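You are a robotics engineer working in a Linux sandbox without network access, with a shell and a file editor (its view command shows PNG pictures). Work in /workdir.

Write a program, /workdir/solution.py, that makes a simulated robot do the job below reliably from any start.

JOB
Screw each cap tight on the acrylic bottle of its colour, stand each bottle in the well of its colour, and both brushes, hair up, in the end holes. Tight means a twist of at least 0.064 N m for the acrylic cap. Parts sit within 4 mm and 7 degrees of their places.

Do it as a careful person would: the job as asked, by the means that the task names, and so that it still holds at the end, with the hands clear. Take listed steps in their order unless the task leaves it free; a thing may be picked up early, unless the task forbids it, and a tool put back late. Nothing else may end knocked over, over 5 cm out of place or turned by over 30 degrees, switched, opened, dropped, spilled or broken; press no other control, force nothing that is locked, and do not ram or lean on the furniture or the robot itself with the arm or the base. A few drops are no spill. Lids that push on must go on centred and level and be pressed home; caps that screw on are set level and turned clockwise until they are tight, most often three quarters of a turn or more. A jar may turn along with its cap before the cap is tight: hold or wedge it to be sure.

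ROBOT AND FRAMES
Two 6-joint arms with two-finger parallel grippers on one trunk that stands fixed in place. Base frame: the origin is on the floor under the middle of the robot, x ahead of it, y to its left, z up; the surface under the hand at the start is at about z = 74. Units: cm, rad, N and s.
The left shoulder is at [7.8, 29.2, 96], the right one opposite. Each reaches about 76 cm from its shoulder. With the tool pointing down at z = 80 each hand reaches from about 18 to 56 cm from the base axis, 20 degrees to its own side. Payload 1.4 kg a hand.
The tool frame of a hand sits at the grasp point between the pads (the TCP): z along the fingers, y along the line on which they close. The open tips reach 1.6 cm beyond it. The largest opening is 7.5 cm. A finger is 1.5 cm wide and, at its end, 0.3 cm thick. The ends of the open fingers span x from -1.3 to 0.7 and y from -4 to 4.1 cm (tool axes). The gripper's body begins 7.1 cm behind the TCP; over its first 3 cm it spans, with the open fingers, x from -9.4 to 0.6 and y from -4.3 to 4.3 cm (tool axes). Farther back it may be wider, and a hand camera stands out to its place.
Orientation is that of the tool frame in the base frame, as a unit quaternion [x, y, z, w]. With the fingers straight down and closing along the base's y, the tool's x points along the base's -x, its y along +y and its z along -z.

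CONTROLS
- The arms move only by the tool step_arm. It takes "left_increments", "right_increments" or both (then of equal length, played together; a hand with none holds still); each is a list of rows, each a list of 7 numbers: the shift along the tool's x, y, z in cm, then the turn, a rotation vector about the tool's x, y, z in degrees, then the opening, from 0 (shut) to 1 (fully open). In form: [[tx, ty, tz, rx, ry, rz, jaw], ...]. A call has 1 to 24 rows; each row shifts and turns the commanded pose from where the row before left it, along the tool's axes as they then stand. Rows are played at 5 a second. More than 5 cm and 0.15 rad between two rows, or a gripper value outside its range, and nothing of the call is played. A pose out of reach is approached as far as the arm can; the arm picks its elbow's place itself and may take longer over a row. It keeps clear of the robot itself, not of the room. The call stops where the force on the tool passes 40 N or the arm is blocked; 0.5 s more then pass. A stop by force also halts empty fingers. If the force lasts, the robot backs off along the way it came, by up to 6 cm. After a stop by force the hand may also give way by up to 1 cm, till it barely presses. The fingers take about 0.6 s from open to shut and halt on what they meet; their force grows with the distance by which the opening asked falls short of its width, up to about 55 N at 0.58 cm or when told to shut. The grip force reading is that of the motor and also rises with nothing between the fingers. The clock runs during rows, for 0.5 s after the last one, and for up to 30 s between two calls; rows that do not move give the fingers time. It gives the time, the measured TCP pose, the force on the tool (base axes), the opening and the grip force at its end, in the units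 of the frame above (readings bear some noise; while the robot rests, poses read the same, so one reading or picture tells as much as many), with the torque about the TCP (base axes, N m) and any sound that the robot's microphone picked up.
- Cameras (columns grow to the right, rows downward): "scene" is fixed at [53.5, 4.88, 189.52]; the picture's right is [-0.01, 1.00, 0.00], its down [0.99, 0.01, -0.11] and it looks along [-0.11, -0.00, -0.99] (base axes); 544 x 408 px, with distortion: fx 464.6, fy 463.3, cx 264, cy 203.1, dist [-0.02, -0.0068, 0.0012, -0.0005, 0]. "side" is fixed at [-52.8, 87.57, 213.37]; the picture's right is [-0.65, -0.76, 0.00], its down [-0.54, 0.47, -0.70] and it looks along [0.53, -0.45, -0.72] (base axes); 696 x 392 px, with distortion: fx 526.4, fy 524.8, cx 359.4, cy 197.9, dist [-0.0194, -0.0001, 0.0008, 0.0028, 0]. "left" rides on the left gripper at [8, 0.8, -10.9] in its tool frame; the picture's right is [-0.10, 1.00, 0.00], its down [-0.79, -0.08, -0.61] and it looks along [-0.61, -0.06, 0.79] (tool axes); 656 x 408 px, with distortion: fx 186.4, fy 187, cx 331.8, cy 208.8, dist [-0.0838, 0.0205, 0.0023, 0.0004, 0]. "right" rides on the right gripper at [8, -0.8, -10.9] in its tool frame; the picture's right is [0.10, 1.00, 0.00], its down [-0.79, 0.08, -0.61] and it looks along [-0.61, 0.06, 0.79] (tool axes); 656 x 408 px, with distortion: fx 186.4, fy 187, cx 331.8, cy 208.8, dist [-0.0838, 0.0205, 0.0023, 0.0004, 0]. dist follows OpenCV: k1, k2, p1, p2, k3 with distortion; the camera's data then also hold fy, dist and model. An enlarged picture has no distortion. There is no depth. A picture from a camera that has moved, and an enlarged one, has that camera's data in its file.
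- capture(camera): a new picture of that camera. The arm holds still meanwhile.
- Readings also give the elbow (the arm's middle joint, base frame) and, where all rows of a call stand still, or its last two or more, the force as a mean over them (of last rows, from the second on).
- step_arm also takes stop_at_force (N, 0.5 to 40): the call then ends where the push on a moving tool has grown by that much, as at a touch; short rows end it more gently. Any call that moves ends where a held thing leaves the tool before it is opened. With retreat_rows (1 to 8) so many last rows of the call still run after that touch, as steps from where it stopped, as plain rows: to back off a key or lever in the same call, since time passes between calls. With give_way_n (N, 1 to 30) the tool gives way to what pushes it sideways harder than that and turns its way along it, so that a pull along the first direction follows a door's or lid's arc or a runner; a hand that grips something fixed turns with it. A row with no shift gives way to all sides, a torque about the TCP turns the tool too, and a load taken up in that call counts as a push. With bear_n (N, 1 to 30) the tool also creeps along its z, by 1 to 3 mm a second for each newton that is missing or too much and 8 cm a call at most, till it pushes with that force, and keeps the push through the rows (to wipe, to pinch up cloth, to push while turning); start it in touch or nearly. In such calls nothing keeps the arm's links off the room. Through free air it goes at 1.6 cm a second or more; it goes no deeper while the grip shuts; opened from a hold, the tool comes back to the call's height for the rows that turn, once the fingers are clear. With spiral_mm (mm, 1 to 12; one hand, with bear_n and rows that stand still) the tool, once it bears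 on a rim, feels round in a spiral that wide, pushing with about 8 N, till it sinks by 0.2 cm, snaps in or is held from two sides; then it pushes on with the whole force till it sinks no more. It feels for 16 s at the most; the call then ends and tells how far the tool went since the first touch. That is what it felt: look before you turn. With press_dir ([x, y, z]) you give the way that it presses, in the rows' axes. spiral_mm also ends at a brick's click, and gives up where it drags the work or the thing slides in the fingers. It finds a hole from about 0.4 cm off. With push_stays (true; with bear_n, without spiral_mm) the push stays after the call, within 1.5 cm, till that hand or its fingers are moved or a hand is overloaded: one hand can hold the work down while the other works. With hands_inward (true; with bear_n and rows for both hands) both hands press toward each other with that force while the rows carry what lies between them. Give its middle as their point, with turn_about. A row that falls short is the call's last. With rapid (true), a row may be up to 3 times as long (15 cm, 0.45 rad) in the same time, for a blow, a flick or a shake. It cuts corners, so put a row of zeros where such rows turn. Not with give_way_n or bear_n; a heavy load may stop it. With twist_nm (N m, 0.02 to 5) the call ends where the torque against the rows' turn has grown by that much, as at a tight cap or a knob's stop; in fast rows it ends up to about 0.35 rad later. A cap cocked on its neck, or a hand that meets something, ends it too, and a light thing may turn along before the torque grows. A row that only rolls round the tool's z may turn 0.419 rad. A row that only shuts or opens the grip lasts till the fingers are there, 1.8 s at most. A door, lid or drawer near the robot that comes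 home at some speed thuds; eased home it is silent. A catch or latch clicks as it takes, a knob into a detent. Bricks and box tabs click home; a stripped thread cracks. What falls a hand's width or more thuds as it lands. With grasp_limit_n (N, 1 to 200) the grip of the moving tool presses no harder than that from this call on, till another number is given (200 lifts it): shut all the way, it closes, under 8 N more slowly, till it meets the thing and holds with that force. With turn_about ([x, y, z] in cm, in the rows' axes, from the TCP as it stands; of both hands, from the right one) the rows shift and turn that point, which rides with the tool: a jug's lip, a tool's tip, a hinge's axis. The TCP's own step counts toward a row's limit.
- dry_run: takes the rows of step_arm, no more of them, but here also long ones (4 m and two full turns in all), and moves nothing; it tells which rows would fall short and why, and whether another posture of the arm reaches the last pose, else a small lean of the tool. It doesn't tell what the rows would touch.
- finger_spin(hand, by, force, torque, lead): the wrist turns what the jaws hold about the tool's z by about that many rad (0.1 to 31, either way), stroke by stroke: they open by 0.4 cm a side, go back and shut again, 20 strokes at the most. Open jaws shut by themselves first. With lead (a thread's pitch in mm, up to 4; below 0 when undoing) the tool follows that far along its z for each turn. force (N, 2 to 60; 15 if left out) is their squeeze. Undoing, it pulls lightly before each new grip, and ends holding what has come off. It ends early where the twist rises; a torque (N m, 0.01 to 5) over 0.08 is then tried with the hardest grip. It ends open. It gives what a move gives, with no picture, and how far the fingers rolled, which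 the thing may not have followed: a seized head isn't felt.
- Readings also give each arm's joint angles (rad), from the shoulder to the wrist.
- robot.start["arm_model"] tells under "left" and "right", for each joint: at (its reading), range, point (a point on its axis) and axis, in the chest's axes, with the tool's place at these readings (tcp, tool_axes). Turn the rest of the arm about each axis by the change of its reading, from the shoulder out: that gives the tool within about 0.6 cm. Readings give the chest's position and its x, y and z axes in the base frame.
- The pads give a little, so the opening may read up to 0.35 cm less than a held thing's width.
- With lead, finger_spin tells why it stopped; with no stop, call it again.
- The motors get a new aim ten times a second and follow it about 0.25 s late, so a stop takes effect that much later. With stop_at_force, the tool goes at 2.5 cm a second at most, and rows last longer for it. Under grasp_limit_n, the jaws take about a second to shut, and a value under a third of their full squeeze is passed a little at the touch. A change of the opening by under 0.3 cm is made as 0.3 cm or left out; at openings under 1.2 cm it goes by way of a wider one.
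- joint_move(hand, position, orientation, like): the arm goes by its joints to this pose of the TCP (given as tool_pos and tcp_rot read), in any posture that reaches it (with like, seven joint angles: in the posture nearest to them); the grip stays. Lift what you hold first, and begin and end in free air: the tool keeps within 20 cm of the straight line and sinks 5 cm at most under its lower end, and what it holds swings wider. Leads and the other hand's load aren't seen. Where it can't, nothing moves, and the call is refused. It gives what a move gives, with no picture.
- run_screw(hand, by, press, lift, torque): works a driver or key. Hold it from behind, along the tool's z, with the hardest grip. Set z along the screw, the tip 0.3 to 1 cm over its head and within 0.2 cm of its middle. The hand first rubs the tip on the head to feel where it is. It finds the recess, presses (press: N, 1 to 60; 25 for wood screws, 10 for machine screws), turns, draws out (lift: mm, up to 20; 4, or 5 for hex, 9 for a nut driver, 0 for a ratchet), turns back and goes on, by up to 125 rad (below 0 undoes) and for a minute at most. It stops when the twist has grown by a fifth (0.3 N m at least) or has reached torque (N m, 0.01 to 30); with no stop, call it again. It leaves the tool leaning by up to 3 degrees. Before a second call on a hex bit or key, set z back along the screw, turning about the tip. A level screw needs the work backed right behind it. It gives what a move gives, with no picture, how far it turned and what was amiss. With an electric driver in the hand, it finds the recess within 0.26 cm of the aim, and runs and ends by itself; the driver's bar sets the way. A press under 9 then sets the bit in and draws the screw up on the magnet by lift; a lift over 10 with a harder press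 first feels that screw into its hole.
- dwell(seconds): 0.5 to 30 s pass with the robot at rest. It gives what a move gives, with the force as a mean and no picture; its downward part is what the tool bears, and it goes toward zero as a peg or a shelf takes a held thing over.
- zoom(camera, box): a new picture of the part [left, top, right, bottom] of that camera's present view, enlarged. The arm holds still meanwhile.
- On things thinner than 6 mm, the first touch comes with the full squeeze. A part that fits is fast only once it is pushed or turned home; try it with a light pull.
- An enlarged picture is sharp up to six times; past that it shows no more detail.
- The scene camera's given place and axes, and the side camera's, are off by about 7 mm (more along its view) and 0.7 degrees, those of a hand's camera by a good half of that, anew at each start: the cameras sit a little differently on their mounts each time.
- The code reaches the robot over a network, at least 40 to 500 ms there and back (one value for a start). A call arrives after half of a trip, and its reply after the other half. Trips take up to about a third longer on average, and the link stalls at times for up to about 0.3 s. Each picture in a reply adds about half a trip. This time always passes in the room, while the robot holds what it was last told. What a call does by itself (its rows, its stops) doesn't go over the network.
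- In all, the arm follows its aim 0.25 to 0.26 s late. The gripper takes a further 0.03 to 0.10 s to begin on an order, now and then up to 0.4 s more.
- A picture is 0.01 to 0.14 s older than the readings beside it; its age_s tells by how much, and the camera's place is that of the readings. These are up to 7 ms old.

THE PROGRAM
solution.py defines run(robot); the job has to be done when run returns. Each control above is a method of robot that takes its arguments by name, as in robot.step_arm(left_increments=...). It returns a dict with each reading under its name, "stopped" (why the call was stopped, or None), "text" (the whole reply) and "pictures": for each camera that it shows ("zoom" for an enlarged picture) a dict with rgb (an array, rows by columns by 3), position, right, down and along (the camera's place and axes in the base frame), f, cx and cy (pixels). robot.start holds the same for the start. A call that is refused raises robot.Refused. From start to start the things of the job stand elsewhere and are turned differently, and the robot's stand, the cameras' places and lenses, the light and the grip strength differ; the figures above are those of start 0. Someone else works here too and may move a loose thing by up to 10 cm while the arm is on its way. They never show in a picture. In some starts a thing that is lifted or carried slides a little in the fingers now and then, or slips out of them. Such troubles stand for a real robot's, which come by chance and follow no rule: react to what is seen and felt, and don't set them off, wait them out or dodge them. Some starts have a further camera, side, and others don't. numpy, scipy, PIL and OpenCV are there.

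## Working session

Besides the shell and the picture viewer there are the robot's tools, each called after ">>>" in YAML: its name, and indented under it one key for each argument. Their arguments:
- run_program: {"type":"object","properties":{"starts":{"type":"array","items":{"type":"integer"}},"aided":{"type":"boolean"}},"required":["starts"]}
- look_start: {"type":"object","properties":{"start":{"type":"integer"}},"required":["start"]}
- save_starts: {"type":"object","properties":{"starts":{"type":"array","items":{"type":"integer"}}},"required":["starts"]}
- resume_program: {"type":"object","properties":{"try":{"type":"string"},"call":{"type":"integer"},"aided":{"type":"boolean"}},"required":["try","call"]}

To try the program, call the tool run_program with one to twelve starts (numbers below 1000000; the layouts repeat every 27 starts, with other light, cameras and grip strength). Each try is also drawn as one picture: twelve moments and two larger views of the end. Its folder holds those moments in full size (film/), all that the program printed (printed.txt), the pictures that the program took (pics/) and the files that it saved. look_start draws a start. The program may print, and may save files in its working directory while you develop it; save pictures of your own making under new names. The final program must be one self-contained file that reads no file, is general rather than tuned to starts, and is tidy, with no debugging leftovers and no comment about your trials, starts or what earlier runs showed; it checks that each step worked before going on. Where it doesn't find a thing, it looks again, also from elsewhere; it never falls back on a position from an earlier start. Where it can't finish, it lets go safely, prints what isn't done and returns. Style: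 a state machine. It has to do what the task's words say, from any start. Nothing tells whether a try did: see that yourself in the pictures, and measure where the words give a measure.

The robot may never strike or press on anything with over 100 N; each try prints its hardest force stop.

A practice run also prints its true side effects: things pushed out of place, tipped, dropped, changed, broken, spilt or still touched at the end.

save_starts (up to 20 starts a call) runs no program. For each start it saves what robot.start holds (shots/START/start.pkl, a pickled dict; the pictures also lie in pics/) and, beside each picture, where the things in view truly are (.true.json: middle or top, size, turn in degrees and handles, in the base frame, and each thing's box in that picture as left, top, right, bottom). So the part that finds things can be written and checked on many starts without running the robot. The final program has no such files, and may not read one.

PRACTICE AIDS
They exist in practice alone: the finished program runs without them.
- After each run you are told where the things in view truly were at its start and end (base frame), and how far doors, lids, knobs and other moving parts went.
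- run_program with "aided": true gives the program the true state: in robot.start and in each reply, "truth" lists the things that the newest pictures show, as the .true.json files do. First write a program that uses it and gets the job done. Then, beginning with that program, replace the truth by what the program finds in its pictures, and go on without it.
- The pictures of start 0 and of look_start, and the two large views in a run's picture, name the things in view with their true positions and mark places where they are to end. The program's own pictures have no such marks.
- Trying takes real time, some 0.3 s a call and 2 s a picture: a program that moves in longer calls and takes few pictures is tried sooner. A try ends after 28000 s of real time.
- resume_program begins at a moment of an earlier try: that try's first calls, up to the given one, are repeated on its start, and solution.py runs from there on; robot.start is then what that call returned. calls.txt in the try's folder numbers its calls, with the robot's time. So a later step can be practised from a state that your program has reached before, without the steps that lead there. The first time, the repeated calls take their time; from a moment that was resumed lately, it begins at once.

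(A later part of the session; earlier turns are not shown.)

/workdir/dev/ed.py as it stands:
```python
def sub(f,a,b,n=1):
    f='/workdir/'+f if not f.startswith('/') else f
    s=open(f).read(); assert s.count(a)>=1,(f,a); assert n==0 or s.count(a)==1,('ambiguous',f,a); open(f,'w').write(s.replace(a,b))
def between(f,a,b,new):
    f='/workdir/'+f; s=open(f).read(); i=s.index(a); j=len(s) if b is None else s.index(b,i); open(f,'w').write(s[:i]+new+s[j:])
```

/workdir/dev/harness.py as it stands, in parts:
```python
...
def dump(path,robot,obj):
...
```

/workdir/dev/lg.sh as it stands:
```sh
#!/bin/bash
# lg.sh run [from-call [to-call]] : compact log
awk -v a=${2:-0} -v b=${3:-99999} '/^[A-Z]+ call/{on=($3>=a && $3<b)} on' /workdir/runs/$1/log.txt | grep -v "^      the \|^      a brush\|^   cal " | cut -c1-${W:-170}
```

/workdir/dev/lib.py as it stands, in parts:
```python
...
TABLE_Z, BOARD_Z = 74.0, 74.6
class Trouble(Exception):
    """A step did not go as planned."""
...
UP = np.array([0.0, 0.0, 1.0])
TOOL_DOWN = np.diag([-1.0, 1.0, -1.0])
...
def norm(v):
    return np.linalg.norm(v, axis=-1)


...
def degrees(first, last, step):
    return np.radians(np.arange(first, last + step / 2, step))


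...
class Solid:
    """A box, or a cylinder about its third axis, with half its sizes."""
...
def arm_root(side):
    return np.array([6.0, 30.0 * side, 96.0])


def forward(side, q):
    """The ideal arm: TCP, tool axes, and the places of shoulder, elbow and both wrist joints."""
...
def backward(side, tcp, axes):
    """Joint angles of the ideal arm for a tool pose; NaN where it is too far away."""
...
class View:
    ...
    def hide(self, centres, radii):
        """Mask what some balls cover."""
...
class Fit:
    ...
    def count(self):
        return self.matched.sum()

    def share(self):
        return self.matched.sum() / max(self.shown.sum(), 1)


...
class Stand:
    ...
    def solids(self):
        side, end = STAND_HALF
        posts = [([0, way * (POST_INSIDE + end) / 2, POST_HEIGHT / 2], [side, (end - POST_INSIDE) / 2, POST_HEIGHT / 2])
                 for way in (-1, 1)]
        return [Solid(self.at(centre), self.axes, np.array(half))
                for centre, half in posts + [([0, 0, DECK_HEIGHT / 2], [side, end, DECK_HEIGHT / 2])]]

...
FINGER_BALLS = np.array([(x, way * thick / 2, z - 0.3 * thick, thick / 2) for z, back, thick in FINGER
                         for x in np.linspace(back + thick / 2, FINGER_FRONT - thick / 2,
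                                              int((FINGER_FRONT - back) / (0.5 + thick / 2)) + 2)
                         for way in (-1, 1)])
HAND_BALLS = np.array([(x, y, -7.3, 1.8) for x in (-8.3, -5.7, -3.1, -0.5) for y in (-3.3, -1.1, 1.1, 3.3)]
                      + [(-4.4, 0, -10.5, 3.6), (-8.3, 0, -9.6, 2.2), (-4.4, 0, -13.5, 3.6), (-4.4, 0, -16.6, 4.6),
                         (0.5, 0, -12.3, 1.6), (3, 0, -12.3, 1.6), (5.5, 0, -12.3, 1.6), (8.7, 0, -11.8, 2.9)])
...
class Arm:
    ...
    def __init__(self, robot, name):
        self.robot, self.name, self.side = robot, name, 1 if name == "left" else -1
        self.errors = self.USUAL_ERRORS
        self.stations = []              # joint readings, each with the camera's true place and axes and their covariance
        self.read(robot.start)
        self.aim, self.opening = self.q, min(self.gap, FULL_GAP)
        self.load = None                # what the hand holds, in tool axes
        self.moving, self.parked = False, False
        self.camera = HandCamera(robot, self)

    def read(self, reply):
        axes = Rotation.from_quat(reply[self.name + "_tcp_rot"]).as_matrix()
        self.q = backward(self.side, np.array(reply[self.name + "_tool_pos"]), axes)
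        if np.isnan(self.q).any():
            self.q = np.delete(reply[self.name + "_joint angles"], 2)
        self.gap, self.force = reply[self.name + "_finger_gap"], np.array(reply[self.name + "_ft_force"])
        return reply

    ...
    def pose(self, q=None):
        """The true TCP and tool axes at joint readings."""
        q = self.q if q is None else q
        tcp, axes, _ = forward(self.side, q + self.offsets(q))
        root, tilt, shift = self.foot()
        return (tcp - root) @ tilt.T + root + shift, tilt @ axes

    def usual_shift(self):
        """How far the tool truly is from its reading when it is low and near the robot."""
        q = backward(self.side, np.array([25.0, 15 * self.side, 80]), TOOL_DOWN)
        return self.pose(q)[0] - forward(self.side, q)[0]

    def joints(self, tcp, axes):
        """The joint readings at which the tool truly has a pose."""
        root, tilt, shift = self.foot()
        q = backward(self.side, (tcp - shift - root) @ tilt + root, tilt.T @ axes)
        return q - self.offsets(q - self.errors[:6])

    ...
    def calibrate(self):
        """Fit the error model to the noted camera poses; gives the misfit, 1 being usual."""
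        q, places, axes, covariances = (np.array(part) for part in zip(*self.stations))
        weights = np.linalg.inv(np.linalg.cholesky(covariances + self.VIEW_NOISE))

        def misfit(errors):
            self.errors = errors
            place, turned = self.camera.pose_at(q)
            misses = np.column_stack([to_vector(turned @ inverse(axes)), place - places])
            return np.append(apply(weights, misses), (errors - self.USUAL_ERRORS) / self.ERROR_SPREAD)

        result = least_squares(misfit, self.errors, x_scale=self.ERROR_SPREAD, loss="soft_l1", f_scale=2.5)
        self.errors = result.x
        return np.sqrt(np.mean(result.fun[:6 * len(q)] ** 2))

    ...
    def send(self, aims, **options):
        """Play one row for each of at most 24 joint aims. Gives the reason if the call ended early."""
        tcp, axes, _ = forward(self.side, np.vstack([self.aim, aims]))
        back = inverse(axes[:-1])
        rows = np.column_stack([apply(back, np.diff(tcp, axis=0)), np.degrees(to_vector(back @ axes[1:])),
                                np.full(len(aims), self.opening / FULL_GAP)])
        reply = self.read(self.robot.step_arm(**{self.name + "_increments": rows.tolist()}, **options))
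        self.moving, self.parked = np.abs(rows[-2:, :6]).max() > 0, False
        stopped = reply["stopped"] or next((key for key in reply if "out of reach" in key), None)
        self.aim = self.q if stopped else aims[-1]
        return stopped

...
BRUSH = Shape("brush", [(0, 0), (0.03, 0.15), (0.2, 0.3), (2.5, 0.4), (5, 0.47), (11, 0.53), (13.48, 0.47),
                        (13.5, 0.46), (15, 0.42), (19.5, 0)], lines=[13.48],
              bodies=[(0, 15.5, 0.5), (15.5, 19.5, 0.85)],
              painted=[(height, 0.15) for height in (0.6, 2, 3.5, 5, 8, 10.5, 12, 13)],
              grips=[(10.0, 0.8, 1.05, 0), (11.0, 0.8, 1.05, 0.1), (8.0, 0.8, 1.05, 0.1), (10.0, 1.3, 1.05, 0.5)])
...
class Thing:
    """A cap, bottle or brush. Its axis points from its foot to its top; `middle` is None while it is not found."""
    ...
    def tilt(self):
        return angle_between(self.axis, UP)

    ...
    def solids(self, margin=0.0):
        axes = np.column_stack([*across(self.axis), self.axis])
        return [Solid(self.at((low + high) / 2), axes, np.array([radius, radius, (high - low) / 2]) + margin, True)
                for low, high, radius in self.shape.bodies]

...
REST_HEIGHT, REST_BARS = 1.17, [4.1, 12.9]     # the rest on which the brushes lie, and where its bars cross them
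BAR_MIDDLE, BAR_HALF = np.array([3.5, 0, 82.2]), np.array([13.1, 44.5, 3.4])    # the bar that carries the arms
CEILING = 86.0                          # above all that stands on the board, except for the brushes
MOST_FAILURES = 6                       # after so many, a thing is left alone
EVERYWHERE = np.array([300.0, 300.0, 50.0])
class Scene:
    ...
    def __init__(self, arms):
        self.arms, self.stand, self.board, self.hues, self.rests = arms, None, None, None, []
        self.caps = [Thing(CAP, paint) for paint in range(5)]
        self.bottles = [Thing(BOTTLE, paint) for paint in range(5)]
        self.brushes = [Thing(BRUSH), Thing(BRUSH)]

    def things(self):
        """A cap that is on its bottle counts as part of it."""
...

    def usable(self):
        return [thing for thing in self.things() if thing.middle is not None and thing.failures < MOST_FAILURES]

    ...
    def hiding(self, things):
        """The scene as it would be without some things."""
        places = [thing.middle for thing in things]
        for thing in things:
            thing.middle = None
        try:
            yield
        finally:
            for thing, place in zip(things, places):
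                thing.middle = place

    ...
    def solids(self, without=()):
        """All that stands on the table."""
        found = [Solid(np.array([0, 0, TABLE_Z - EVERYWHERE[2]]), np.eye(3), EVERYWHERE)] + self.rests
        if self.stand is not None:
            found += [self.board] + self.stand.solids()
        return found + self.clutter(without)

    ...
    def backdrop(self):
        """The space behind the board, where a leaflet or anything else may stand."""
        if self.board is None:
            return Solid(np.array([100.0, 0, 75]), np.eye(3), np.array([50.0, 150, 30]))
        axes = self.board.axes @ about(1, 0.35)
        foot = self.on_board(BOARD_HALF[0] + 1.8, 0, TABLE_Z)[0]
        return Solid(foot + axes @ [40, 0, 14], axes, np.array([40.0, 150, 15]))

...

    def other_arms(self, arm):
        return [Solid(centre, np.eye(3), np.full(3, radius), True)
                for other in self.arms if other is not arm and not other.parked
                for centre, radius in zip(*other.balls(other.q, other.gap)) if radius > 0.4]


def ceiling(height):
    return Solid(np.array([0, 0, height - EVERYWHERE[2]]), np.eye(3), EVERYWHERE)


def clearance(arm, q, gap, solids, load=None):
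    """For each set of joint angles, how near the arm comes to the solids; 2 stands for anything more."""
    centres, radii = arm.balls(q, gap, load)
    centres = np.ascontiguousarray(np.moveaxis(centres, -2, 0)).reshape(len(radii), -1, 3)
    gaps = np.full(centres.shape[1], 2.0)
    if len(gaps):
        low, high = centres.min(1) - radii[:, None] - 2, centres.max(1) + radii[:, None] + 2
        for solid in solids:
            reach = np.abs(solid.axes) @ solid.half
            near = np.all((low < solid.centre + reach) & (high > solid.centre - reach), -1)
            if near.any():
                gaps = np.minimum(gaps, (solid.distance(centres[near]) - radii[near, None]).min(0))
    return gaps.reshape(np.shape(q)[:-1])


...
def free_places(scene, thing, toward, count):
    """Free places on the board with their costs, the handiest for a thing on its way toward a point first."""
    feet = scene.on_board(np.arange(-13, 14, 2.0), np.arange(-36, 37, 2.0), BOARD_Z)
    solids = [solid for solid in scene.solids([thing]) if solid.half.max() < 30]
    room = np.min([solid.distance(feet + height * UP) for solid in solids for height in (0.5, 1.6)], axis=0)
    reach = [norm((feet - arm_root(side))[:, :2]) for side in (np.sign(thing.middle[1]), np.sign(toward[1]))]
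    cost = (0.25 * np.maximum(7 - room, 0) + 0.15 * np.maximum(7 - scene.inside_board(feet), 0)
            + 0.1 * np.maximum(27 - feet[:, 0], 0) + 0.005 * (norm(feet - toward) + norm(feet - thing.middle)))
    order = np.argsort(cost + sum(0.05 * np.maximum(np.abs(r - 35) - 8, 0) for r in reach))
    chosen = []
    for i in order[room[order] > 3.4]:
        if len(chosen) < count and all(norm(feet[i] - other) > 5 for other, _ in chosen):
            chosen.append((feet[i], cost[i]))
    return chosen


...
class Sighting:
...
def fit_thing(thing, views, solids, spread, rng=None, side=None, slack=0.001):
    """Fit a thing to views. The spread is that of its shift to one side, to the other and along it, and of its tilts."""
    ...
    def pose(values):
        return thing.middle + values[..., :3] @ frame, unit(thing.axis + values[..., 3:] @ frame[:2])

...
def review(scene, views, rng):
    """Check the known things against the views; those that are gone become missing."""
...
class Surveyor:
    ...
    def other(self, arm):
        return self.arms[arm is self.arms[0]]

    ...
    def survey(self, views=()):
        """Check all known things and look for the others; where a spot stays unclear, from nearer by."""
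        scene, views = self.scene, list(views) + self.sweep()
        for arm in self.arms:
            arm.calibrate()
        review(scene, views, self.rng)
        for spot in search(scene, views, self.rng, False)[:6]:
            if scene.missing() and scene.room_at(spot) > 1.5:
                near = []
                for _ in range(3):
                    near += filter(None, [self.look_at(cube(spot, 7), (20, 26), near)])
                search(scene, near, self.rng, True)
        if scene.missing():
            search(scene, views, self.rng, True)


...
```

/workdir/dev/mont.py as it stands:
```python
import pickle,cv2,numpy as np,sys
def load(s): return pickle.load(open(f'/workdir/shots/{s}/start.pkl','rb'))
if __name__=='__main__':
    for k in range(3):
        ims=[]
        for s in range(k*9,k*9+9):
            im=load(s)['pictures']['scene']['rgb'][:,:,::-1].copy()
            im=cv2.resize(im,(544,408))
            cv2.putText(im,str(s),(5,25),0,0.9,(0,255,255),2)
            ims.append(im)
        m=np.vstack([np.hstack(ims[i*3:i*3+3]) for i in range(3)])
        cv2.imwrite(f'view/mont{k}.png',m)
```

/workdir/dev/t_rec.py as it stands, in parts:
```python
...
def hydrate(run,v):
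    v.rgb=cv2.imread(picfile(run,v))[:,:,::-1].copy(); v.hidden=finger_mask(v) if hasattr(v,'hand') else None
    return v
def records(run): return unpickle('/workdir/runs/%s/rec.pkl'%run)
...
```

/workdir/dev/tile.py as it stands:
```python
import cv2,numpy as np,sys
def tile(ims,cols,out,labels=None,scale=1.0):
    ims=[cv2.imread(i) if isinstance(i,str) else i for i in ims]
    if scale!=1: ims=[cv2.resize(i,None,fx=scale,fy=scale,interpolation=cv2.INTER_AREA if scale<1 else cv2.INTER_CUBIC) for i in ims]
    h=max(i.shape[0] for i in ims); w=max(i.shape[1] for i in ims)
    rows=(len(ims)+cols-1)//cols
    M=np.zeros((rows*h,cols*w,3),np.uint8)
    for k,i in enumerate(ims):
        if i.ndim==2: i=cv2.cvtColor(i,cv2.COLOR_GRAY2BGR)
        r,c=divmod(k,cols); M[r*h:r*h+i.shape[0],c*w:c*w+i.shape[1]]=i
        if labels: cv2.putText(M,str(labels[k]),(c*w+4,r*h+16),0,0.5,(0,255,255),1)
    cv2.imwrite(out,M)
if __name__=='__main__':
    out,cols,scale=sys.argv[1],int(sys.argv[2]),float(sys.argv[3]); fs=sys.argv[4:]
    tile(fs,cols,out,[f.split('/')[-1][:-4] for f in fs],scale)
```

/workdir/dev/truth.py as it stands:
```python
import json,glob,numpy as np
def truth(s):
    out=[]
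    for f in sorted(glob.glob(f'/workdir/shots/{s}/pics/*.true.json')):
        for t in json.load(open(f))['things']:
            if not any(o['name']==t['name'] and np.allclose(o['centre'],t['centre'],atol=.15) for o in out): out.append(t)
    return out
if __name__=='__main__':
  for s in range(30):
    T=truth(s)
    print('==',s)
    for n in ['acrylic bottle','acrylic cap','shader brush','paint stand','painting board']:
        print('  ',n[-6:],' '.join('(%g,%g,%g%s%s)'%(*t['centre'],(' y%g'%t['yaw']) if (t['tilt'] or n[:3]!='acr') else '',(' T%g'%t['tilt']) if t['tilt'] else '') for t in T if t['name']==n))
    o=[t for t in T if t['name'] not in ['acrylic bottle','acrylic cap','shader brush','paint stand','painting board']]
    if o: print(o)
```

```bash
cd /workdir && ls runs | tr '\n' ' '; echo; for f in runs/02[6-9]_*/log.txt; do grep -B2 -H "^    load" $f | awk -v f=$f '/fit #/{l2=l1;l1=$0} /load \[/{ if (l1 ~ / cap L/) {split(l2,a,"share "); split(l1,b,"share "); sa=a[2]+0; sb=b[2]+0; if (sb>sa+0.08) {sub(/.*fit #/,"#",l2); sub(/.*share/,"",l1); sub(/ cap L2.12 sp 0.10 share/,"",l2); gsub(/paint [0-9.]+ /,"",l1); gsub(/paint [0-9.]+ d \[[^]]*\]/,"",l2); print substr(f,6,11), l2, " || ", l1}}}'; done | cut -c1-200 | head -70
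```

```text
002_start1 004_start0 005_start0 005_start1 005_start7 006_start0 007_start0 008_start0 009_start0 010_start6 011_start6 012_start6 013_start6 014_start6 015_start0 016_start0 017_start0 018_start11 018_start16 018_start2 018_start21 018_start24 018_start26 018_start28 018_start4 018_start6 018_start8 019_start2 020_start1 020_start13 020_start2 020_start26 020_start5 020_start9 021_start1 021_start13 021_start2 021_start21 021_start26 021_start5 022_start13 023_start13 024_start1 024_start13 024_start2 024_start21 024_start26 024_start5 025_start26 026_start10 026_start12 026_start14 026_start15 026_start17 026_start18 026_start19 026_start20 026_start22 026_start23 026_start25 026_start3 027_start20 028_start6 029_start30 029_start31 029_start33 029_start37 029_start41 029_start43 029_start46 029_start52 029_start53 
026_start15 #546 0.57 n 24/46+5/5  err [-0.02  0.13 -0.19] tilt 0.6/3  ||   0.87 n 41/48+5/5 d [-0.07  0.23  0.11] err [-0.04  0.31 -0.21] tilt 7.8/3
026_start15 #584 0.87 n 37/43+23/26  err [ 0.08 -0.07  0.02] tilt 0.7/1  ||   0.96 n 42/42+23/26 d [-0.06 -0.1  -0.18] err [ 0.11 -0.13 -0.09] tilt 2.2/1
026_start15 #687 0.82 n 39/47+14/18  err [-0.03 -0.15  0.02] tilt 0.6/1  ||   0.91 n 40/44+18/20 d [-0.09  0.08  0.1 ] err [-0.08 -0.08  0.11] tilt 5.6/1
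026_start17 #126 0.73 n 40/45+15/30  err [ 0.16 -0.09 -0.06] tilt 0.3/0  ||   0.82 n 36/42+17/23 d [-0.34  0.16  0.55] err [-0.23  0.07  0.47] tilt 14.3/0
026_start17 #749 0.77 n 39/44+11/21  err [ 0.1  -0.04 -0.15] tilt 0.1/0  ||   0.88 n 35/42+21/22 d [-0.12  0.13  0.23] err [-0.03  0.07  0.13] tilt 1.3/0
026_start18 #666 0.78 n 39/41+12/24  err [ 0.34 -0.08 -0.04] tilt 0.1/0  ||   0.89 n 38/39+19/25 d [-0.21 -0.02  0.4 ] err [ 0.07 -0.09  0.3 ] tilt 6.0/0
026_start18 #672 0.85 n 38/41+15/21  err [ 0.12 -0.08  0.24] tilt 1.1/5  ||   0.98 n 42/42+17/18 d [ 0.12  0.15 -0.2 ] err [ 0.19 -0.02  0.07] tilt 5.0/5
026_start20 #583 0.68 n 37/44+13/29  err [ 0.29  0.08 -0.07] tilt 0.3/0  ||   0.83 n 40/44+19/27 d [-0.2  -0.02  0.32] err [0.11 0.1  0.19] tilt 5.7/0
026_start20 #608 0.60 n 29/48  err [0.   0.07 0.04] tilt 1.1/8  ||   0.84 n 38/45 d [-0.12 -0.01  0.2 ] err [0.03 0.11 0.23] tilt 13.1/8
026_start20 #616 0.47 n 19/47+14/23  err [-0.04 -0.02  0.26] tilt 23.4/64  ||   0.75 n 30/35+22/34 d [-0.05  0.02  0.02] err [-0.06  0.07  0.17] tilt 56.3/64
026_start20 #624 0.43 n 16/43+13/24  err [0.14 0.47 0.18] tilt 22.2/58  ||   0.69 n 29/45+20/26 d [ 0.01 -0.08 -0.51] err [ 0.18  0.4  -0.32] tilt 53.7/58
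026_start20 #629 0.79 n 35/47+31/37  err [ 0.26 -0.04 -0.04] tilt 90.1/97  ||   0.94 n 47/48+34/38 d [ 0.05 -0.19  0.13] err [ 0.21 -0.07 -0.01] tilt 97.3/97
026_start23 #96 0.87 n 38/42+16/20  err [-0.1  -0.01  0.08] tilt 0.2/0  ||   0.97 n 40/40+18/20 d [-0.07 -0.03  0.15] err [-0.15  0.01  0.21] tilt 0.4/0
026_start23 #616 0.83 n 35/42+9/11  err [ 0.05 -0.09  0.06] tilt 0.7/1  ||   0.96 n 40/41+15/16 d [-0.19  0.12  0.41] err [-0.12  0.04  0.38] tilt 6.5/1
026_start3/ #104 0.85 n 33/42+18/18  err [ 0.19  0.11 -0.13] tilt 0.6/1  ||   0.98 n 41/42+18/18 d [-0.13 -0.08  0.17] err [ 0.16  0.08 -0.04] tilt 0.9/1
026_start3/ #130 0.66 n 30/44+10/17  err [ 0.19 -0.05 -0.16] tilt 0.3/1  ||   0.81 n 32/44+22/23 d [-0.09  0.11  0.18] err [ 0.12 -0.03 -0.02] tilt 0.4/1
029_start30 #136 0.75 n 39/43+9/21  err [ 0.26  0.03 -0.23] tilt 0.3/0  ||   0.92 n 40/43+21/23 d [-0.02 -0.01  0.1 ] err [ 0.25  0.02 -0.2 ] tilt 0.3/0
029_start30 #314 0.88 n 39/46+17/18  err [ 0.21  0.02 -0.1 ] tilt 0.4/1  ||   0.97 n 44/45+17/18 d [-0.11  0.01  0.2 ] err [0.16 0.01 0.  ] tilt 0.2/1
029_start30 #825 0.86 n 40/48+25/28  err [ 0.12 -0.02  0.1 ] tilt 1.0/6  ||   0.97 n 47/48+28/29 d [-0.18  0.11 -0.04] err [0.06 0.02 0.14] tilt 5.1/6
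029_start30 #828 0.72 n 30/51+25/25  err [ 0.05  0.12 -0.05] tilt 4.9/6  ||   0.88 n 40/48+25/26 d [ 0.12  0.05 -0.18] err [ 0.08  0.12 -0.08] tilt 5.4/6
029_start31 #91 0.74 n 36/45+10/17  err [ 0.08 -0.1  -0.09] tilt 0.8/10  ||   0.91 n 44/46+14/18 d [-0.13 -0.23  0.69] err [ 0.04 -0.15  0.53] tilt 2.4/10
029_start31 #513 0.70 n 10/19+16/18  err [ 0.1   0.03 -0.02] tilt 24.5/17  ||   0.84 n 15/20+17/18 d [-0.05  0.23  0.11] err [0.07 0.18 0.06] tilt 23.3/17
029_start31 #888 0.82 n 38/42+7/13  err [ 0.11 -0.13 -0.09] tilt 0.5/0  ||   0.92 n 37/42+21/21 d [-0.1  -0.02  0.18] err [ 0.04 -0.15  0.02] tilt 1.0/0
029_start33 #523 0.75 n 31/42+23/30  err [-0.1   0.13  0.01] tilt 0.4/0  ||   0.89 n 40/45+30/34 d [ 0.11 -0.2  -0.22] err [ 0.02  0.07 -0.12] tilt 5.0/0
029_start33 #526 0.76 n 36/50+28/34  err [0.12 0.05 0.07] tilt 4.1/0  ||   0.94 n 48/49+29/33 d [ 0.01 -0.    0.25] err [0.13 0.06 0.24] tilt 0.1/0
029_start33 #678 0.75 n 28/42+14/14  err [ 0.01 -0.11 -0.07] tilt 0.5/1  ||   0.91 n 39/43+10/11 d [ 0.08 -0.18 -0.09] err [ 0.1  -0.14 -0.09] tilt 5.3/1
029_start43 #233 0.66 n 29/43+11/18  err [-0.03 -0.07  0.34] tilt 0.7/8  ||   0.89 n 42/45+15/19 d [ 0.08  0.09 -0.25] err [-0.04  0.01  0.14] tilt 11.0/8
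029_start46 #279 0.80 n 35/44+10/12  err [ 0.15 -0.2  -0.06] tilt 0.4/1  ||   0.96 n 39/41+11/11 d [0.1 0.3 0.5] err [ 0.17 -0.03  0.24] tilt 4.5/1
029_start46 #560 0.75 n 41/43+13/29  err [0.18 0.26 0.05] tilt 0.4/0  ||   0.88 n 38/43+26/30 d [ 0.01  0.02 -0.04] err [ 0.21  0.27 -0.  ] tilt 0.1/0
029_start46 #896 0.73 n 36/42+7/17  err [ 0.14  0.12 -0.03] tilt 0.6/2  ||   0.89 n 37/41+20/23 d [ 0.   -0.02  0.08] err [0.12 0.11 0.01] tilt 1.3/2
029_start52 #252 0.77 n 33/41+10/15  err [ 0.15  0.02 -0.14] tilt 0.4/6  ||   0.88 n 35/41+10/10 d [-0.11 -0.14  0.63] err [ 0.   -0.15  0.37] tilt 7.4/6
029_start52 #428 0.86 n 34/43+20/20  err [ 0.19  0.04 -0.03] tilt 0.1/0  ||   0.95 n 40/43+20/20 d [-0.06  0.05  0.02] err [0.17 0.04 0.02] tilt 0.3/0
029_start53 #206 0.72 n 32/42+15/23  err [ 0.1   0.07 -0.09] tilt 0.2/0  ||   0.84 n 38/42+18/25 d [-0.24  0.01  0.32] err [-0.14  0.04  0.24] tilt 7.7/0
```

```bash
cd /workdir && cat dev/ld.py && cat > dev/t_load.py <<'E'
import sys; sys.path.insert(0,'/workdir/dev')
from t_rec import *
from multiprocessing import Pool
def hyd(run,views):
    out=[hydrate(run,v) for v in views]
    (tcp,axes),gap=views[0].hand
    if len(out)>1:
        parts=np.vstack([FINGER_BALLS+np.sign(FINGER_BALLS)*[0,gap/2,0,0],HAND_BALLS])
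        out[1].hidden=out[1].hidden.astype(np.uint8); out[1].hide(tcp+parts[:,:3]@axes.T,parts[:,3]+0.2)
    out[0].hidden=out[0].hidden.astype(np.uint8)
    return out
def one(run):
    res=[]; rng=np.random.default_rng(0)
    R=records(run)
    for a,b in zip(R,R[1:]):
        if tuple(a['spread'])==(0.06,0.1,0.1,0.008,0.015) and a['truth'] and b['share']>a['share']+0.02:
            views=hyd(run,a['views']); th=a['thing']
            true=a['out'].middle-a['truth'][0]
            row=[]
            for sp in ((0.06,0.1,0.1,0.008,0.015),(0.1,0.4,0.4,0.008,0.015),(0.1,0.5,0.6,0.02,0.2)):
                s=fit_thing(th,views,a['solids'],sp,rng,a['side'],a['slack'])
                row.append((s.fit.share(),s.fit.count(),*(s.thing.middle-true),np.degrees(s.thing.tilt())-a['truth'][1]['tilt']))
            res.append((run,views[0].call,th.shape.name,np.array(row)))
            for v in views:
                for k in ('rgb','hidden','softened','edge_field','tint'): v.__dict__.pop(k,None)
    return res
if __name__=='__main__':
    runs=[os.path.basename(r) for r in sorted(glob.glob('/workdir/runs/02[69]_*'))]
    with Pool(4) as p: res=sum(p.map(one,runs,1),[])
    pickle.dump(res,open('/tmp/load.pkl','wb')); print(len(res))
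E
nproc; time python3 dev/t_load.py
```

```text
import os; os.environ["OPENBLAS_NUM_THREADS"]="1"
import sys,pickle; sys.path.insert(0,'/workdir/dev')
import lib,__main__
from lib import *
lib._S1,lib._S2=SCREWING[1:3]
from tile import tile
np.set_printoptions(precision=2,suppress=True,linewidth=200)
def unpickle(f):
    class Up(pickle.Unpickler):
        def find_class(s,m,n): return getattr(lib,n) if hasattr(lib,n) and not m.startswith('numpy') else super().find_class(m,n)
        def persistent_load(s,p): return None if p=='robot' else lib.State[p[6:]] if p[:6]=='state:' else getattr(lib,p[4:])
    return Up(open(f,"rb")).load()
import json,glob
def pic(f):
    j=json.load(open(f[:-4]+'.json')); j['rgb']=cv2.imread(f)[:,:,::-1].copy(); return j
from mont import load
from truth import truth
class FakeRobot:
    def __init__(s,st): s.start=st
def axis_of(t):
    y,k=np.radians(t['yaw']),np.radians(t['tilt']); return about(2,y)@about(0,k)@UP
def true_scene(s,T=None):
    T=T or truth(s); r=FakeRobot(load(s%27 if s>39 else s)); arms=[Arm(r,h) for h in('left','right')]; sc=Scene(arms)
    S=[t for t in T if t['name']=='paint stand'][0]; sc.stand=Stand(*S['centre'][:2],np.radians(S['yaw']+90)); sc.lay_board()
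    for name,L in (('acrylic bottle',sc.bottles[::-1]),('acrylic cap',sc.caps[::-1]),('shader brush',sc.brushes)):
        for t,th in zip([t for t in T if t['name']==name],L): th.middle=np.array(t['centre'],float); th.axis=axis_of(t)
    return sc
def draw(v,pts,col=(0,255,0),im=None,use=None):
    im=v.rgb[:,:,::-1].copy() if im is None else im
    px=v.project(pts)
    for p in (px if use is None else px[use]): cv2.circle(im,tuple(np.clip(p,-1e4,1e4).round().astype(int)),1,col,-1)
    return im
def survey(s):
    """recorded survey of start s, and the true things in its frame"""
    D=unpickle(f'/workdir/dev/survey{s}.pkl'); st=D['stand']
    for v in D['over']+D['sweep']+D['cal'][0]+D['cal'][1]:
        if v.hidden is not None: v.hidden=v.hidden.astype(np.uint8)
    sc=true_scene(s); R=st.axes@sc.stand.axes.T
    for c in sc.caps:
        if c.tilt()>0.05:
            l=(c.middle-sc.board.centre)@sc.board.axes
            out=sc.board.axes@([np.sign(l[0]),0,0] if BOARD_HALF[0]-abs(l[0])<BOARD_HALF[1]-abs(l[1]) else [0,np.sign(l[1]),0])
            t=c.tilt(); c.axis=np.cos(t)*UP+np.sin(t)*out
    for t in sc.things(): t.middle=st.at(sc.stand.local(t.middle)); t.axis=R@t.axis
    sc.stand=st; sc.lay_board()
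    D['true']=sc; return D
SURVEYS=[0,2,4,6,8,11,16,24,26,28]
2multiprocessing.pool.RemoteTraceback: 
"""
Traceback (most recent call last):
  File "/workdir/dev/t_load.py", line 14, in one
    R=records(run)
  File "/workdir/dev/t_rec.py", line 18, in records
    def records(run): return unpickle('/workdir/runs/%s/rec.pkl'%run)
                             ~~~~~~~~^^^^^^^^^^^^^^^^^^^^^^^^^^^^^^^^
  File "/workdir/dev/ld.py", line 12, in unpickle
    return Up(open(f,"rb")).load()
              ~~~~^^^^^^^^
FileNotFoundError: [Errno 2] No such file or directory: '/workdir/runs/026_start10/rec.pkl'
"""

The above exception was the direct cause of the following exception:

Traceback (most recent call last):
  File "/workdir/dev/t_load.py", line 29, in <module>
    with Pool(4) as p: res=sum(p.map(one,runs,1),[])
                               ~~~~~^^^^^^^^^^^^
FileNotFoundError: [Errno 2] No such file or directory: '/workdir/runs/026_start10/rec.pkl'

real	0m44.744s
user	1m20.262s
sys	0m4.403s
```

```bash
cd /workdir && sed -i "s#glob.glob('/workdir/runs/02\[69\]_\*'))\]#glob.glob('/workdir/runs/02[69]_*')) if os.path.exists(r+'/rec.pkl')]#; s/Pool(4)/Pool(2)/" dev/t_load.py && time python3 dev/t_load.py && cat > /tmp/an.py <<'E'
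import pickle,numpy as np
np.set_printoptions(precision=2,suppress=True,linewidth=200)
res=pickle.load(open('/tmp/load.pkl','rb'))
def old(r): return 2 if r[2,0]>r[0,0]+.08 and r[2,1]>r[0,1] else 0
def new(r,a=.08,b=.08):
    k=0
    for j,m in ((1,a),(2,b)):
        if r[j,0]>r[k,0]+m and r[j,1]>r[k,1]: k=j
    return k
for name in ('cap','bottle','brush'):
    R=[r for r in res if r[2]==name]; print(name,len(R))
    for lab,f in (('firm',lambda r:0),('old',old),('new',new),('new.05',lambda r:new(r,.08,.05)),('new.12',lambda r:new(r,.12,.08)),('loose',lambda r:2)):
        E=np.array([r[3][f(r[3])] for r in R]); t=np.abs(E[:,5]); d=np.hypot(E[:,2]-0.08,E[:,3])
        print(' %-7s tilt>3: %d  >6: %d  xy>.2: %d  z>.25: %d'%(lab,(t>3).sum(),(t>6).sum(),(d>.2).sum(),(np.abs(E[:,4])>.25).sum()))
for r in res:
    if old(r[3])!=new(r[3]): print(r[:3],old(r[3]),new(r[3]),r[3][:,0],r[3][:,5])
E
python3 /tmp/an.py
```

```text
179
cap 97
 firm    tilt>3: 21  >6: 13  xy>.2: 24  z>.25: 5
 old     tilt>3: 22  >6: 13  xy>.2: 21  z>.25: 8
 new     tilt>3: 20  >6: 12  xy>.2: 22  z>.25: 8
 new.05  tilt>3: 19  >6: 11  xy>.2: 20  z>.25: 7
 new.12  tilt>3: 20  >6: 12  xy>.2: 22  z>.25: 7
 loose   tilt>3: 34  >6: 17  xy>.2: 19  z>.25: 14
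bottle 71
 firm    tilt>3: 3  >6: 3  xy>.2: 17  z>.25: 6
 old     tilt>3: 0  >6: 0  xy>.2: 16  z>.25: 6
 new     tilt>3: 0  >6: 0  xy>.2: 16  z>.25: 6
 new.05  tilt>3: 0  >6: 0  xy>.2: 17  z>.25: 6
 new.12  tilt>3: 0  >6: 0  xy>.2: 16  z>.25: 6
 loose   tilt>3: 0  >6: 0  xy>.2: 21  z>.25: 7
brush 11
 firm    tilt>3: 0  >6: 0  xy>.2: 5  z>.25: 0
 old     tilt>3: 0  >6: 0  xy>.2: 5  z>.25: 0
 new     tilt>3: 0  >6: 0  xy>.2: 5  z>.25: 0
 new.05  tilt>3: 0  >6: 0  xy>.2: 6  z>.25: 0
 new.12  tilt>3: 0  >6: 0  xy>.2: 5  z>.25: 0
 loose   tilt>3: 0  >6: 0  xy>.2: 6  z>.25: 0
('026_start12', 291, 'bottle') 2 1 [0.7  0.84 0.79] [0.41 1.83 2.69]
('026_start12', 582, 'bottle') 2 1 [0.67 0.82 0.84] [-0.47 -0.49 -0.37]
('026_start15', 546, 'cap') 0 1 [0.51 0.82 0.68] [-2.74 -2.42  9.86]
('026_start17', 126, 'cap') 0 1 [0.84 0.93 0.86] [ 2.37  0.13 14.31]
('026_start18', 484, 'cap') 0 1 [0.9  1.   0.97] [-0.05 -0.05  0.54]
('026_start20', 580, 'cap') 0 1 [0.76 0.94 0.81] [0.38 0.24 8.19]
('026_start20', 583, 'cap') 2 1 [0.68 0.8  0.85] [0.2  0.27 5.72]
('029_start31', 91, 'cap') 0 1 [0.76 0.87 0.78] [-9.1  -9.25 -7.12]
('029_start31', 885, 'cap') 2 1 [0.89 0.98 0.98] [0.38 0.53 1.7 ]
('029_start33', 634, 'bottle') 0 1 [0.67 0.77 0.75] [-0.74 -0.39  0.31]
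('029_start37', 220, 'cap') 0 1 [0.74 0.87 0.79] [1.81 0.28 5.41]
('029_start46', 279, 'cap') 2 1 [0.77 0.88 0.88] [-0.61 -0.67 -0.45]
('029_start46', 1435, 'cap') 0 1 [0.85 0.95 0.86] [-0.65  0.26  1.74]
('029_start52', 689, 'cap') 2 1 [0.73 0.88 0.84] [0.36 0.33 6.31]
real	0m42.241s
user	1m19.135s
sys	0m3.625s
```

```bash
cd /workdir && cat dev/t_sink.py; python3 dev/t_sink.py 029 | cut -c1-230 | head -60; W=150 dev/lg.sh 029_start37 926 954 | tail -32
```

```text
import re,sys,glob
for f in sorted(sum((glob.glob('/workdir/runs/%s_*/log.txt'%r) for r in sys.argv[1:]),[])):
    seq=[];call=None;pick=''
    for l in open(f):
        if l.startswith('PICK'): pick=l
        if l.startswith(('PLACE','RECOVER')): seq=[];call=l.split()[2]
        m=re.search(r'down push (\d+): off \[(.*?)\] F \[(.*?)\]',l)
        if m: seq.append('%s(%s|%s)'%('P' if m[1]!='0' else '',','.join('%.2f'%float(x) for x in m[2].split()),'%.0f'%float(m[3].split()[2])))
        if 'stand #' in l and seq: seq.append('//')
        if ('placed' in l or '!!!' in l) and seq:
            if 'ONTO' not in pick and any(s[0]=='P' for s in seq): print(f.split('/')[3],call,pick.split()[7:12],re.search(r'lean \d+ held \S+',pick)[0],' '.join(seq),'HOME' if 'home' in l else l.strip()[:30])
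            seq=[]
029_start30 1128 ['the', 'bottle', 'of', 'well', '1'] lean 20 held -20 (-0.19,0.08,0.32|10) (0.24,0.17,0.82|12) P(0.65,0.40,-0.22|3) (0.59,0.51,0.09|1) (0.64,0.28,0.53|9) P(0.58,0.41,0.35|10) HOME
029_start30 1156 ['the', 'bottle', 'of', 'well', '2'] lean 30 held -30 (-0.21,0.18,0.19|7) (0.11,-0.31,0.72|9) P(0.45,-0.36,-0.25|3) (0.47,-0.46,0.19|0) (0.42,-0.41,0.41|2) P(0.44,-0.33,0.20|7) HOME
029_start30 1315 ['a', 'brush', 'left', 'cost', '5.59'] lean 9 held -80 (-0.06,-0.03,0.17|3) (0.05,0.10,0.08|4) (0.02,0.06,0.08|4) (0.04,0.07,0.21|4) (0.02,-0.05,0.25|4) (0.08,0.06,0.22|5) (0.04,-0.04,0.34|4) (0.05,0.03,0.48|5) P(
029_start30 1353 ['a', 'brush', 'left', 'cost', '5.92'] lean 15 held -75 (0.16,0.23,0.27|4) (0.03,0.01,0.27|2) (0.11,-0.04,0.14|4) (0.05,-0.01,0.29|3) (0.03,-0.11,0.49|5) P(0.02,0.12,-0.19|4) (0.06,0.07,0.47|4) P(0.02,0.06,-0.20|5
029_start33 648 ['the', 'bottle', 'of', 'well', '4'] lean 29 held -60 (-0.08,-0.09,0.43|5) P(0.07,-0.01,0.20|10) placed the bottle of well 4 [ 
029_start37 926 ['the', 'bottle', 'of', 'well', '4'] lean 0 held 0 (-0.13,0.09,0.38|12) P(0.31,-0.02,0.08|11) (0.71,0.04,0.54|14) P(0.99,0.24,0.17|14) (1.25,0.29,0.64|14) P(1.88,0.46,-0.15|10) (1.91,0.50,0.47|14) P(1.96,0.50,0.21|
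029_start43 979 ['the', 'bottle', 'of', 'well', '4'] lean 30 held -30 (-0.13,-0.01,0.27|8) (0.54,-0.35,0.39|3) P(0.40,-0.41,-0.35|3) (0.53,-0.33,0.24|1) (0.42,-0.44,0.29|0) HOME
PLACE call 926 t 1587 cpu 109 
      fit #928 bottle L9.85 sp 0.10 share 0.89 n 62/70+31/35 paint 0.86 d [-0.01 -0.04  0.06] err [-0.01 -0.22  0.04] tilt 0.6/0
      fit #928 bottle L9.85 sp 0.50 share 0.90 n 63/70+31/35 paint 0.86 d [-0.03 -0.04  0.1 ] err [-0.03 -0.22  0.08] tilt 1.0/0
    load [-0.01 -0.04  1.22] [ 0.01 -0.01 -1.  ] slid 0.12
      fit #931 bottle L9.85 sp 0.10 share 0.83 n 59/70+14/18 paint 0.87 d [ 0.04 -0.03  0.13] err [-0.08 -0.14  0.09] tilt 1.2/1
      fit #931 bottle L9.85 sp 0.50 share 0.83 n 59/70+14/18 paint 0.87 d [ 0.03 -0.04  0.15] err [-0.09 -0.14  0.11] tilt 1.2/1
    load [-0.05 -0.08  1.09] [ 0.01 -0.01 -1.  ] slid 0.14
      stand #931 (array([-0.03, -0.22,  0.03]), np.float64(-0.02))
      settle 0.18/0.07 n941
      down push 0: off [-0.13  0.09  0.38] F [ 8.1 -2.5 11.5]
      down push 6: off [ 0.31 -0.02  0.08] F [-4.2  2.2 10.9]
      down push 0: off [0.71 0.04 0.54] F [ 5.8  1.  14.5]
      down push 6: off [0.99 0.24 0.17] F [ 4.4  1.4 13.8]
      down push 0: off [1.25 0.29 0.64] F [ 2.5  3.7 13.6]
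      down push 6: off [ 1.88  0.46 -0.15] F [ 0.3  5.5 10.4]
      down push 0: off [1.91 0.5  0.47] F [ 8.4  1.5 14.5]
      down push 6: off [1.96 0.5  0.21] F [ 7.6  3.5 16. ]
      fit #952 bottle L9.85 sp 0.25 share 0.43 n 35/81 paint 0.00 d [-0.7   0.08 -0.05] err [-0.58  5.47 -0.05] tilt 0.6/0
      fit #952 bottle L9.85 sp 0.80 share 0.42 n 34/81 paint 0.00 d [-0.71  0.07 -0.04] err [-0.6   5.47 -0.04] tilt 0.6/0
      fit #952 bottle L9.85 sp 0.25 share 0.46 n 34/81+21/39 paint 0.00 d [-0.67  0.07 -0.08] err [-0.55  5.47 -0.08] tilt 0.7/0
  !!! Trouble('the bottle of well 4 is not to be seen where it should be') 
RECOVER call 953 t 1624 cpu 112 
```

```bash
cd /workdir && cp -r parts /tmp/parts_029 && cat dev/ed.py && cat > /tmp/e1.py <<'E'
import sys; sys.path.insert(0,'/workdir/dev')
from ed import *
# arm: cached shift, balked
sub('40_arm','''        self.errors = self.USUAL_ERRORS
        self.stations = [] ''','''        self.errors = self.USUAL_ERRORS
        self.shift = np.zeros(3)        # how far the tool truly is from its reading when it is low and near the robot
        self.stations = [] ''')
between('40_arm','    def usual_shift(self):','    def joints(self, tcp, axes):','')
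sub('40_arm','''        self.errors = result.x
''','''        self.errors, near = result.x, backward(self.side, np.array([25.0, 15 * self.side, 80]), TOOL_DOWN)
        self.shift = self.pose(near)[0] - forward(self.side, near)[0]
''')
sub('40_arm','''        self.moving, self.parked = False, False
''','''        self.moving, self.parked = False, False
        self.fell_short = False         # the robot has cut the last move short to keep clear of itself
''')
sub('40_arm','''        stopped = reply["stopped"] or next((key for key in reply if "out of reach" in key), None)
''','''        short = next((key for key in reply if "out of reach" in key), None)
        stopped, self.fell_short = reply["stopped"] or short, bool(short)
''')
E
python3 /tmp/e1.py; grep -n "usual_shift" parts/* dev/*.py | grep -v "lib.py\|trace_cfg"; grep "out of reach" runs/029_start53/log.txt | head -4 | cut -c1-420
```

```text
def sub(f,a,b,n=1):
    f='/workdir/'+f if not f.startswith('/') else f
    s=open(f).read(); assert s.count(a)>=1,(f,a); assert n==0 or s.count(a)==1,('ambiguous',f,a); open(f,'w').write(s.replace(a,b))
def between(f,a,b,new):
    f='/workdir/'+f; s=open(f).read(); i=s.index(a); j=len(s) if b is None else s.index(b,i); open(f,'w').write(s[:i]+new+s[j:])
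parts/40_arm.py:127:    def usual_shift(self):
parts/60_scene.py:118:        shift = arm.usual_shift()
parts/70_planning.py:46:    free = (BAR_MIDDLE + BAR_HALF + arm.usual_shift())[0] + 2.6
   [call 603 {'left hand out of reach, approached as far as the arm can': "row 1 (row 1: the arm would meet the robot's body; short by 0.4 cm and 0.017 rad)"}]
  !!! Trouble('the left arm was stopped: left hand out of reach, approached as far as the arm can') 
   [call 650 {'left hand out of reach, approached as far as the arm can': "row 5 (row 5: the arm would meet the robot's body; short by 0.4 cm and 0.0 rad)"}]
  !!! Trouble('the left arm was stopped: left hand out of reach, approached as far as the arm can') Traceback (most recent call last):
  File "/tmp/e1.py", line 4, in <module>
    sub('40_arm','''        self.errors = self.USUAL_ERRORS
    ~~~^^^^^^^^^^^^^^^^^^^^^^^^^^^^^^^^^^^^^^^^^^^^^^^^^^^^
            self.stations = [] ''','''        self.errors = self.USUAL_ERRORS
            ^^^^^^^^^^^^^^^^^^^^^^^^^^^^^^^^^^^^^^^^^^^^^^^^^^^^^^^^^^^^^^^^^
            self.shift = np.zeros(3)        # how far the tool truly is from its reading when it is low and near the robot
            ^^^^^^^^^^^^^^^^^^^^^^^^^^^^^^^^^^^^^^^^^^^^^^^^^^^^^^^^^^^^^^^^^^^^^^^^^^^^^^^^^^^^^^^^^^^^^^^^^^^^^^^^^^^^^^
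            self.stations = [] ''')
            ^^^^^^^^^^^^^^^^^^^^^^^
  File "/workdir/dev/ed.py", line 3, in sub
    s=open(f).read(); assert s.count(a)>=1,(f,a); assert n==0 or s.count(a)==1,('ambiguous',f,a); open(f,'w').write(s.replace(a,b))
      ~~~~^^^
FileNotFoundError: [Errno 2] No such file or directory: '/workdir/40_arm'
```

```bash
cd /workdir && cat > dev/ed.py <<'E'
import glob
def _f(f):
    if f.startswith('/'): return f
    g=glob.glob('/workdir/parts/%s*.py'%f); return g[0] if g else '/workdir/'+f
def sub(f,a,b,n=1):
    f=_f(f); s=open(f).read(); assert s.count(a)>=1,(f,a); assert n==0 or s.count(a)==1,('ambiguous',f,a); open(f,'w').write(s.replace(a,b))
def between(f,a,b,new):
    f=_f(f); s=open(f).read(); i=s.index(a); j=len(s) if b is None else s.index(b,i); open(f,'w').write(s[:i]+new+s[j:])
E
python3 /tmp/e1.py && cat > /tmp/e2.py <<'E'
import sys; sys.path.insert(0,'/workdir/dev')
from ed import *
# ---- scene
sub('60','''BAR_MIDDLE, BAR_HALF = np.array([3.5, 0, 82.2]), np.array([13.1, 44.5, 3.4])    # the bar that carries the arms
''','''BAR = np.array([(3.5, 0, 81.9), (11.9, 43.5, 2.4)])        # middle and half sizes of the bar that carries the arms
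BAR_ROOM = np.array([[(3.5, 0, 82.2), (13.1, 44.5, 3.4)], [(3.5, 0, 83.85), (13.7, 44.5, 2.35)]])   # barred to them
''')
sub('60','''        self.brushes = [Thing(BRUSH), Thing(BRUSH)]
''','''        self.brushes = [Thing(BRUSH), Thing(BRUSH)]
        self.lost = []                  # things as they were last known, if they have gone missing since the survey
''')
sub('60','''    def usable(self):''','''    def lose(self, thing):
        self.lost.append(replace(thing))
        thing.middle = None

    def usable(self):''')
sub('60','''        """All that stands on the table."""
        found = [Solid(np.array([0, 0, TABLE_Z - EVERYWHERE[2]]), np.eye(3), EVERYWHERE)] + self.rests
''','''        """The table, all that stands on it, and the robot's bar above it."""
        bar = Solid(BAR[0] + np.mean([arm.shift for arm in self.arms], axis=0), np.eye(3), BAR[1])
        found = [ceiling(TABLE_Z), bar] + self.rests
''')
between('60','        shift = arm.usual_shift()','    def other_arms','''        feet = [Solid(arm_root(side) + arm.shift - 12 * UP, np.eye(3), np.array([5.5, 5.5, height]), True)
                for side, height in ((arm.side, 17), (-arm.side, 28))]
        lost = [solid for thing in self.lost for solid in thing.solids()]
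        return self.solids(without) + lost + feet + barred(arm) + [self.backdrop()]

''')
sub('60','''def clearance(arm''','''def barred(arm):
    """The space round the bar that the robot keeps an arm out of."""
    return [Solid(middle + arm.shift, np.eye(3), half) for middle, half in BAR_ROOM]


def clearance(arm''')
# ---- planning
sub('70','''    free = (BAR_MIDDLE + BAR_HALF + arm.usual_shift())[0] + 2.6
''','''    free = (BAR_ROOM[-1].sum(0) + arm.shift)[0] + 2.2
''')
sub('70','''    order = np.argsort(cost + sum(''','''    cost += sum(0.5 * np.maximum(16 - norm(feet - other.middle), 0) for other in scene.lost)
    order = np.argsort(cost + sum(''')
# ---- eyes
sub('85','''        review(scene, views, self.rng)
        for spot''','''        review(scene, views, self.rng)
        scene.lost = []
        for spot''')
# ---- hands
sub('90','''                    thing.middle = None
                    raise Trouble(f"{thing} is no longer where it was")''','''                    self.scene.lose(thing)
                    raise Trouble(f"{thing} is no longer where it was")''')
E
python3 /tmp/e2.py; grep -n "inspect" parts/*
```

```text
parts/90_hands.py:33:    def inspect(self, arm, thing, view=None, shapes=None):
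parts/90_hands.py:48:    def inspect_load(self, arm, view):
parts/90_hands.py:81:            self.inspect(arm, thing)
parts/90_hands.py:103:            if (self.inspect_load(arm, self.come_over(arm, above, goal.middle)) or 0) < 0.5:
parts/90_hands.py:127:            if self.inspect_load(arm, view) is None and (onto or scene.is_home(goal)):
parts/90_hands.py:130:                self.inspect(arm, onto, view, [BOTTLE])
parts/90_hands.py:218:        self.inspect(arm, onto or thing, shapes=onto and SCREWING)
parts/90_hands.py:254:            self.inspect(arm, bottle, shapes=SCREWING)
parts/90_hands.py:262:        self.inspect(arm, bottle, shapes=SCREWING)
```

```bash
cd /workdir && for f in runs/02[4-9]_*/log.txt; do grep -B3 -H "is not to be seen where it should be" $f | grep "fit #" | awk '{for(i=1;i<=NF;i++){if($i=="share")s=$(i+1); if($i=="paint")p=$(i+1)} if (s>0.5 && p>0.6) print}' | cut -c6-170; done | head -40
```

```text
024_start13/log.txt-      fit #535 brush L19.50 sp 0.50 share 1.00 n 34/34+42/42 paint 0.92 d [-0.11  0.03  0.12] err [-0.04  0.01 -0.08] tilt 1.0/1
024_start13/log.txt-      fit #635 brush L19.50 sp 0.50 share 0.99 n 33/33+43/44 paint 0.80 d [-0.04  0.05  0.02] err [-0.08 -0.25  0.05] tilt 0.2/0
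024_start5/log.txt-      fit #453 brush L19.50 sp 0.50 share 0.99 n 35/35+43/44 paint 0.85 d [-0.07  0.02  0.01] err [-0.21  0.15 -0.07] tilt 0.7/1
024_start5/log.txt-      fit #552 brush L19.50 sp 0.50 share 0.97 n 34/34+40/42 paint 0.86 d [0.01 0.04 0.15] err [0.02 0.17 0.04] tilt 0.3/0
024_start5/log.txt-      fit #635 brush L19.50 sp 0.25 share 1.00 n 20/20 paint 0.92 d [-0.51  0.12  0.1 ] err [-0.41  0.12  0.15] tilt 0.4/0
024_start5/log.txt-      fit #635 brush L19.50 sp 0.80 share 1.00 n 20/20 paint 0.92 d [-0.67  0.18  0.02] err [-0.57  0.18  0.07] tilt 0.4/0
026_start17/log.txt-      fit #674 cap L2.12 sp 0.25 share 0.60 n 39/65 paint 0.86 d [-0.04  0.08  0.04] err [ 0.01  0.43 -0.3 ] tilt 0.1/15
026_start17/log.txt-      fit #674 cap L2.12 sp 0.80 share 0.55 n 36/65 paint 0.86 d [-0.03  0.08  0.02] err [ 0.01  0.43 -0.31] tilt 0.1/15
029_start31/log.txt-      fit #746 cap L2.12 sp 0.25 share 0.62 n 23/60+49/56 paint 0.62 d [-0.03 -0.06 -0.2 ] err [-0.06 -0.04 -0.13] tilt 16.4/16
029_start31/log.txt-      fit #790 cap L2.12 sp 0.25 share 0.66 n 22/37+42/60 paint 0.69 d [ 0.03 -0.15 -0.17] err [-0.   -0.13 -0.11] tilt 19.9/16
029_start46/log.txt-      fit #896 bottle L8.82 sp 0.25 share 0.57 n 51/90 paint 0.75 d [ 0.1   0.17 -0.03] err [ 0.04  0.02 -0.03] tilt 0.4/0
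029_start46/log.txt-      fit #896 bottle L8.82 sp 0.80 share 0.62 n 56/90 paint 0.75 d [ 0.1   0.17 -0.02] err [ 0.04  0.01 -0.02] tilt 0.4/0
029_start46/log.txt-      fit #896 bottle L8.82 sp 0.25 share 0.65 n 45/90+74/93 paint 0.74 d [-0.1   0.06 -0.01] err [-0.16 -0.09 -0.  ] tilt 0.1/0
029_start46/log.txt-      fit #1003 bottle L10.25 sp 0.25 share 0.59 n 63/101+59/107 paint 0.77 d [-0.53 -0.56  0.09] err [ 0.09 -0.23  0.09] tilt 0.2/0
029_start46/log.txt-      fit #1003 bottle L10.05 sp 0.25 share 0.54 n 59/101+52/103 paint 0.78 d [-0.55 -0.52  0.03] err [ 0.08 -0.2   0.04] tilt 0.6/0
029_start46/log.txt-      fit #1003 bottle L9.85 sp 0.25 share 0.57 n 60/101+54/100 paint 0.76 d [-0.52 -0.58 -0.01] err [ 0.1  -0.25 -0.01] tilt 0.5/0
```

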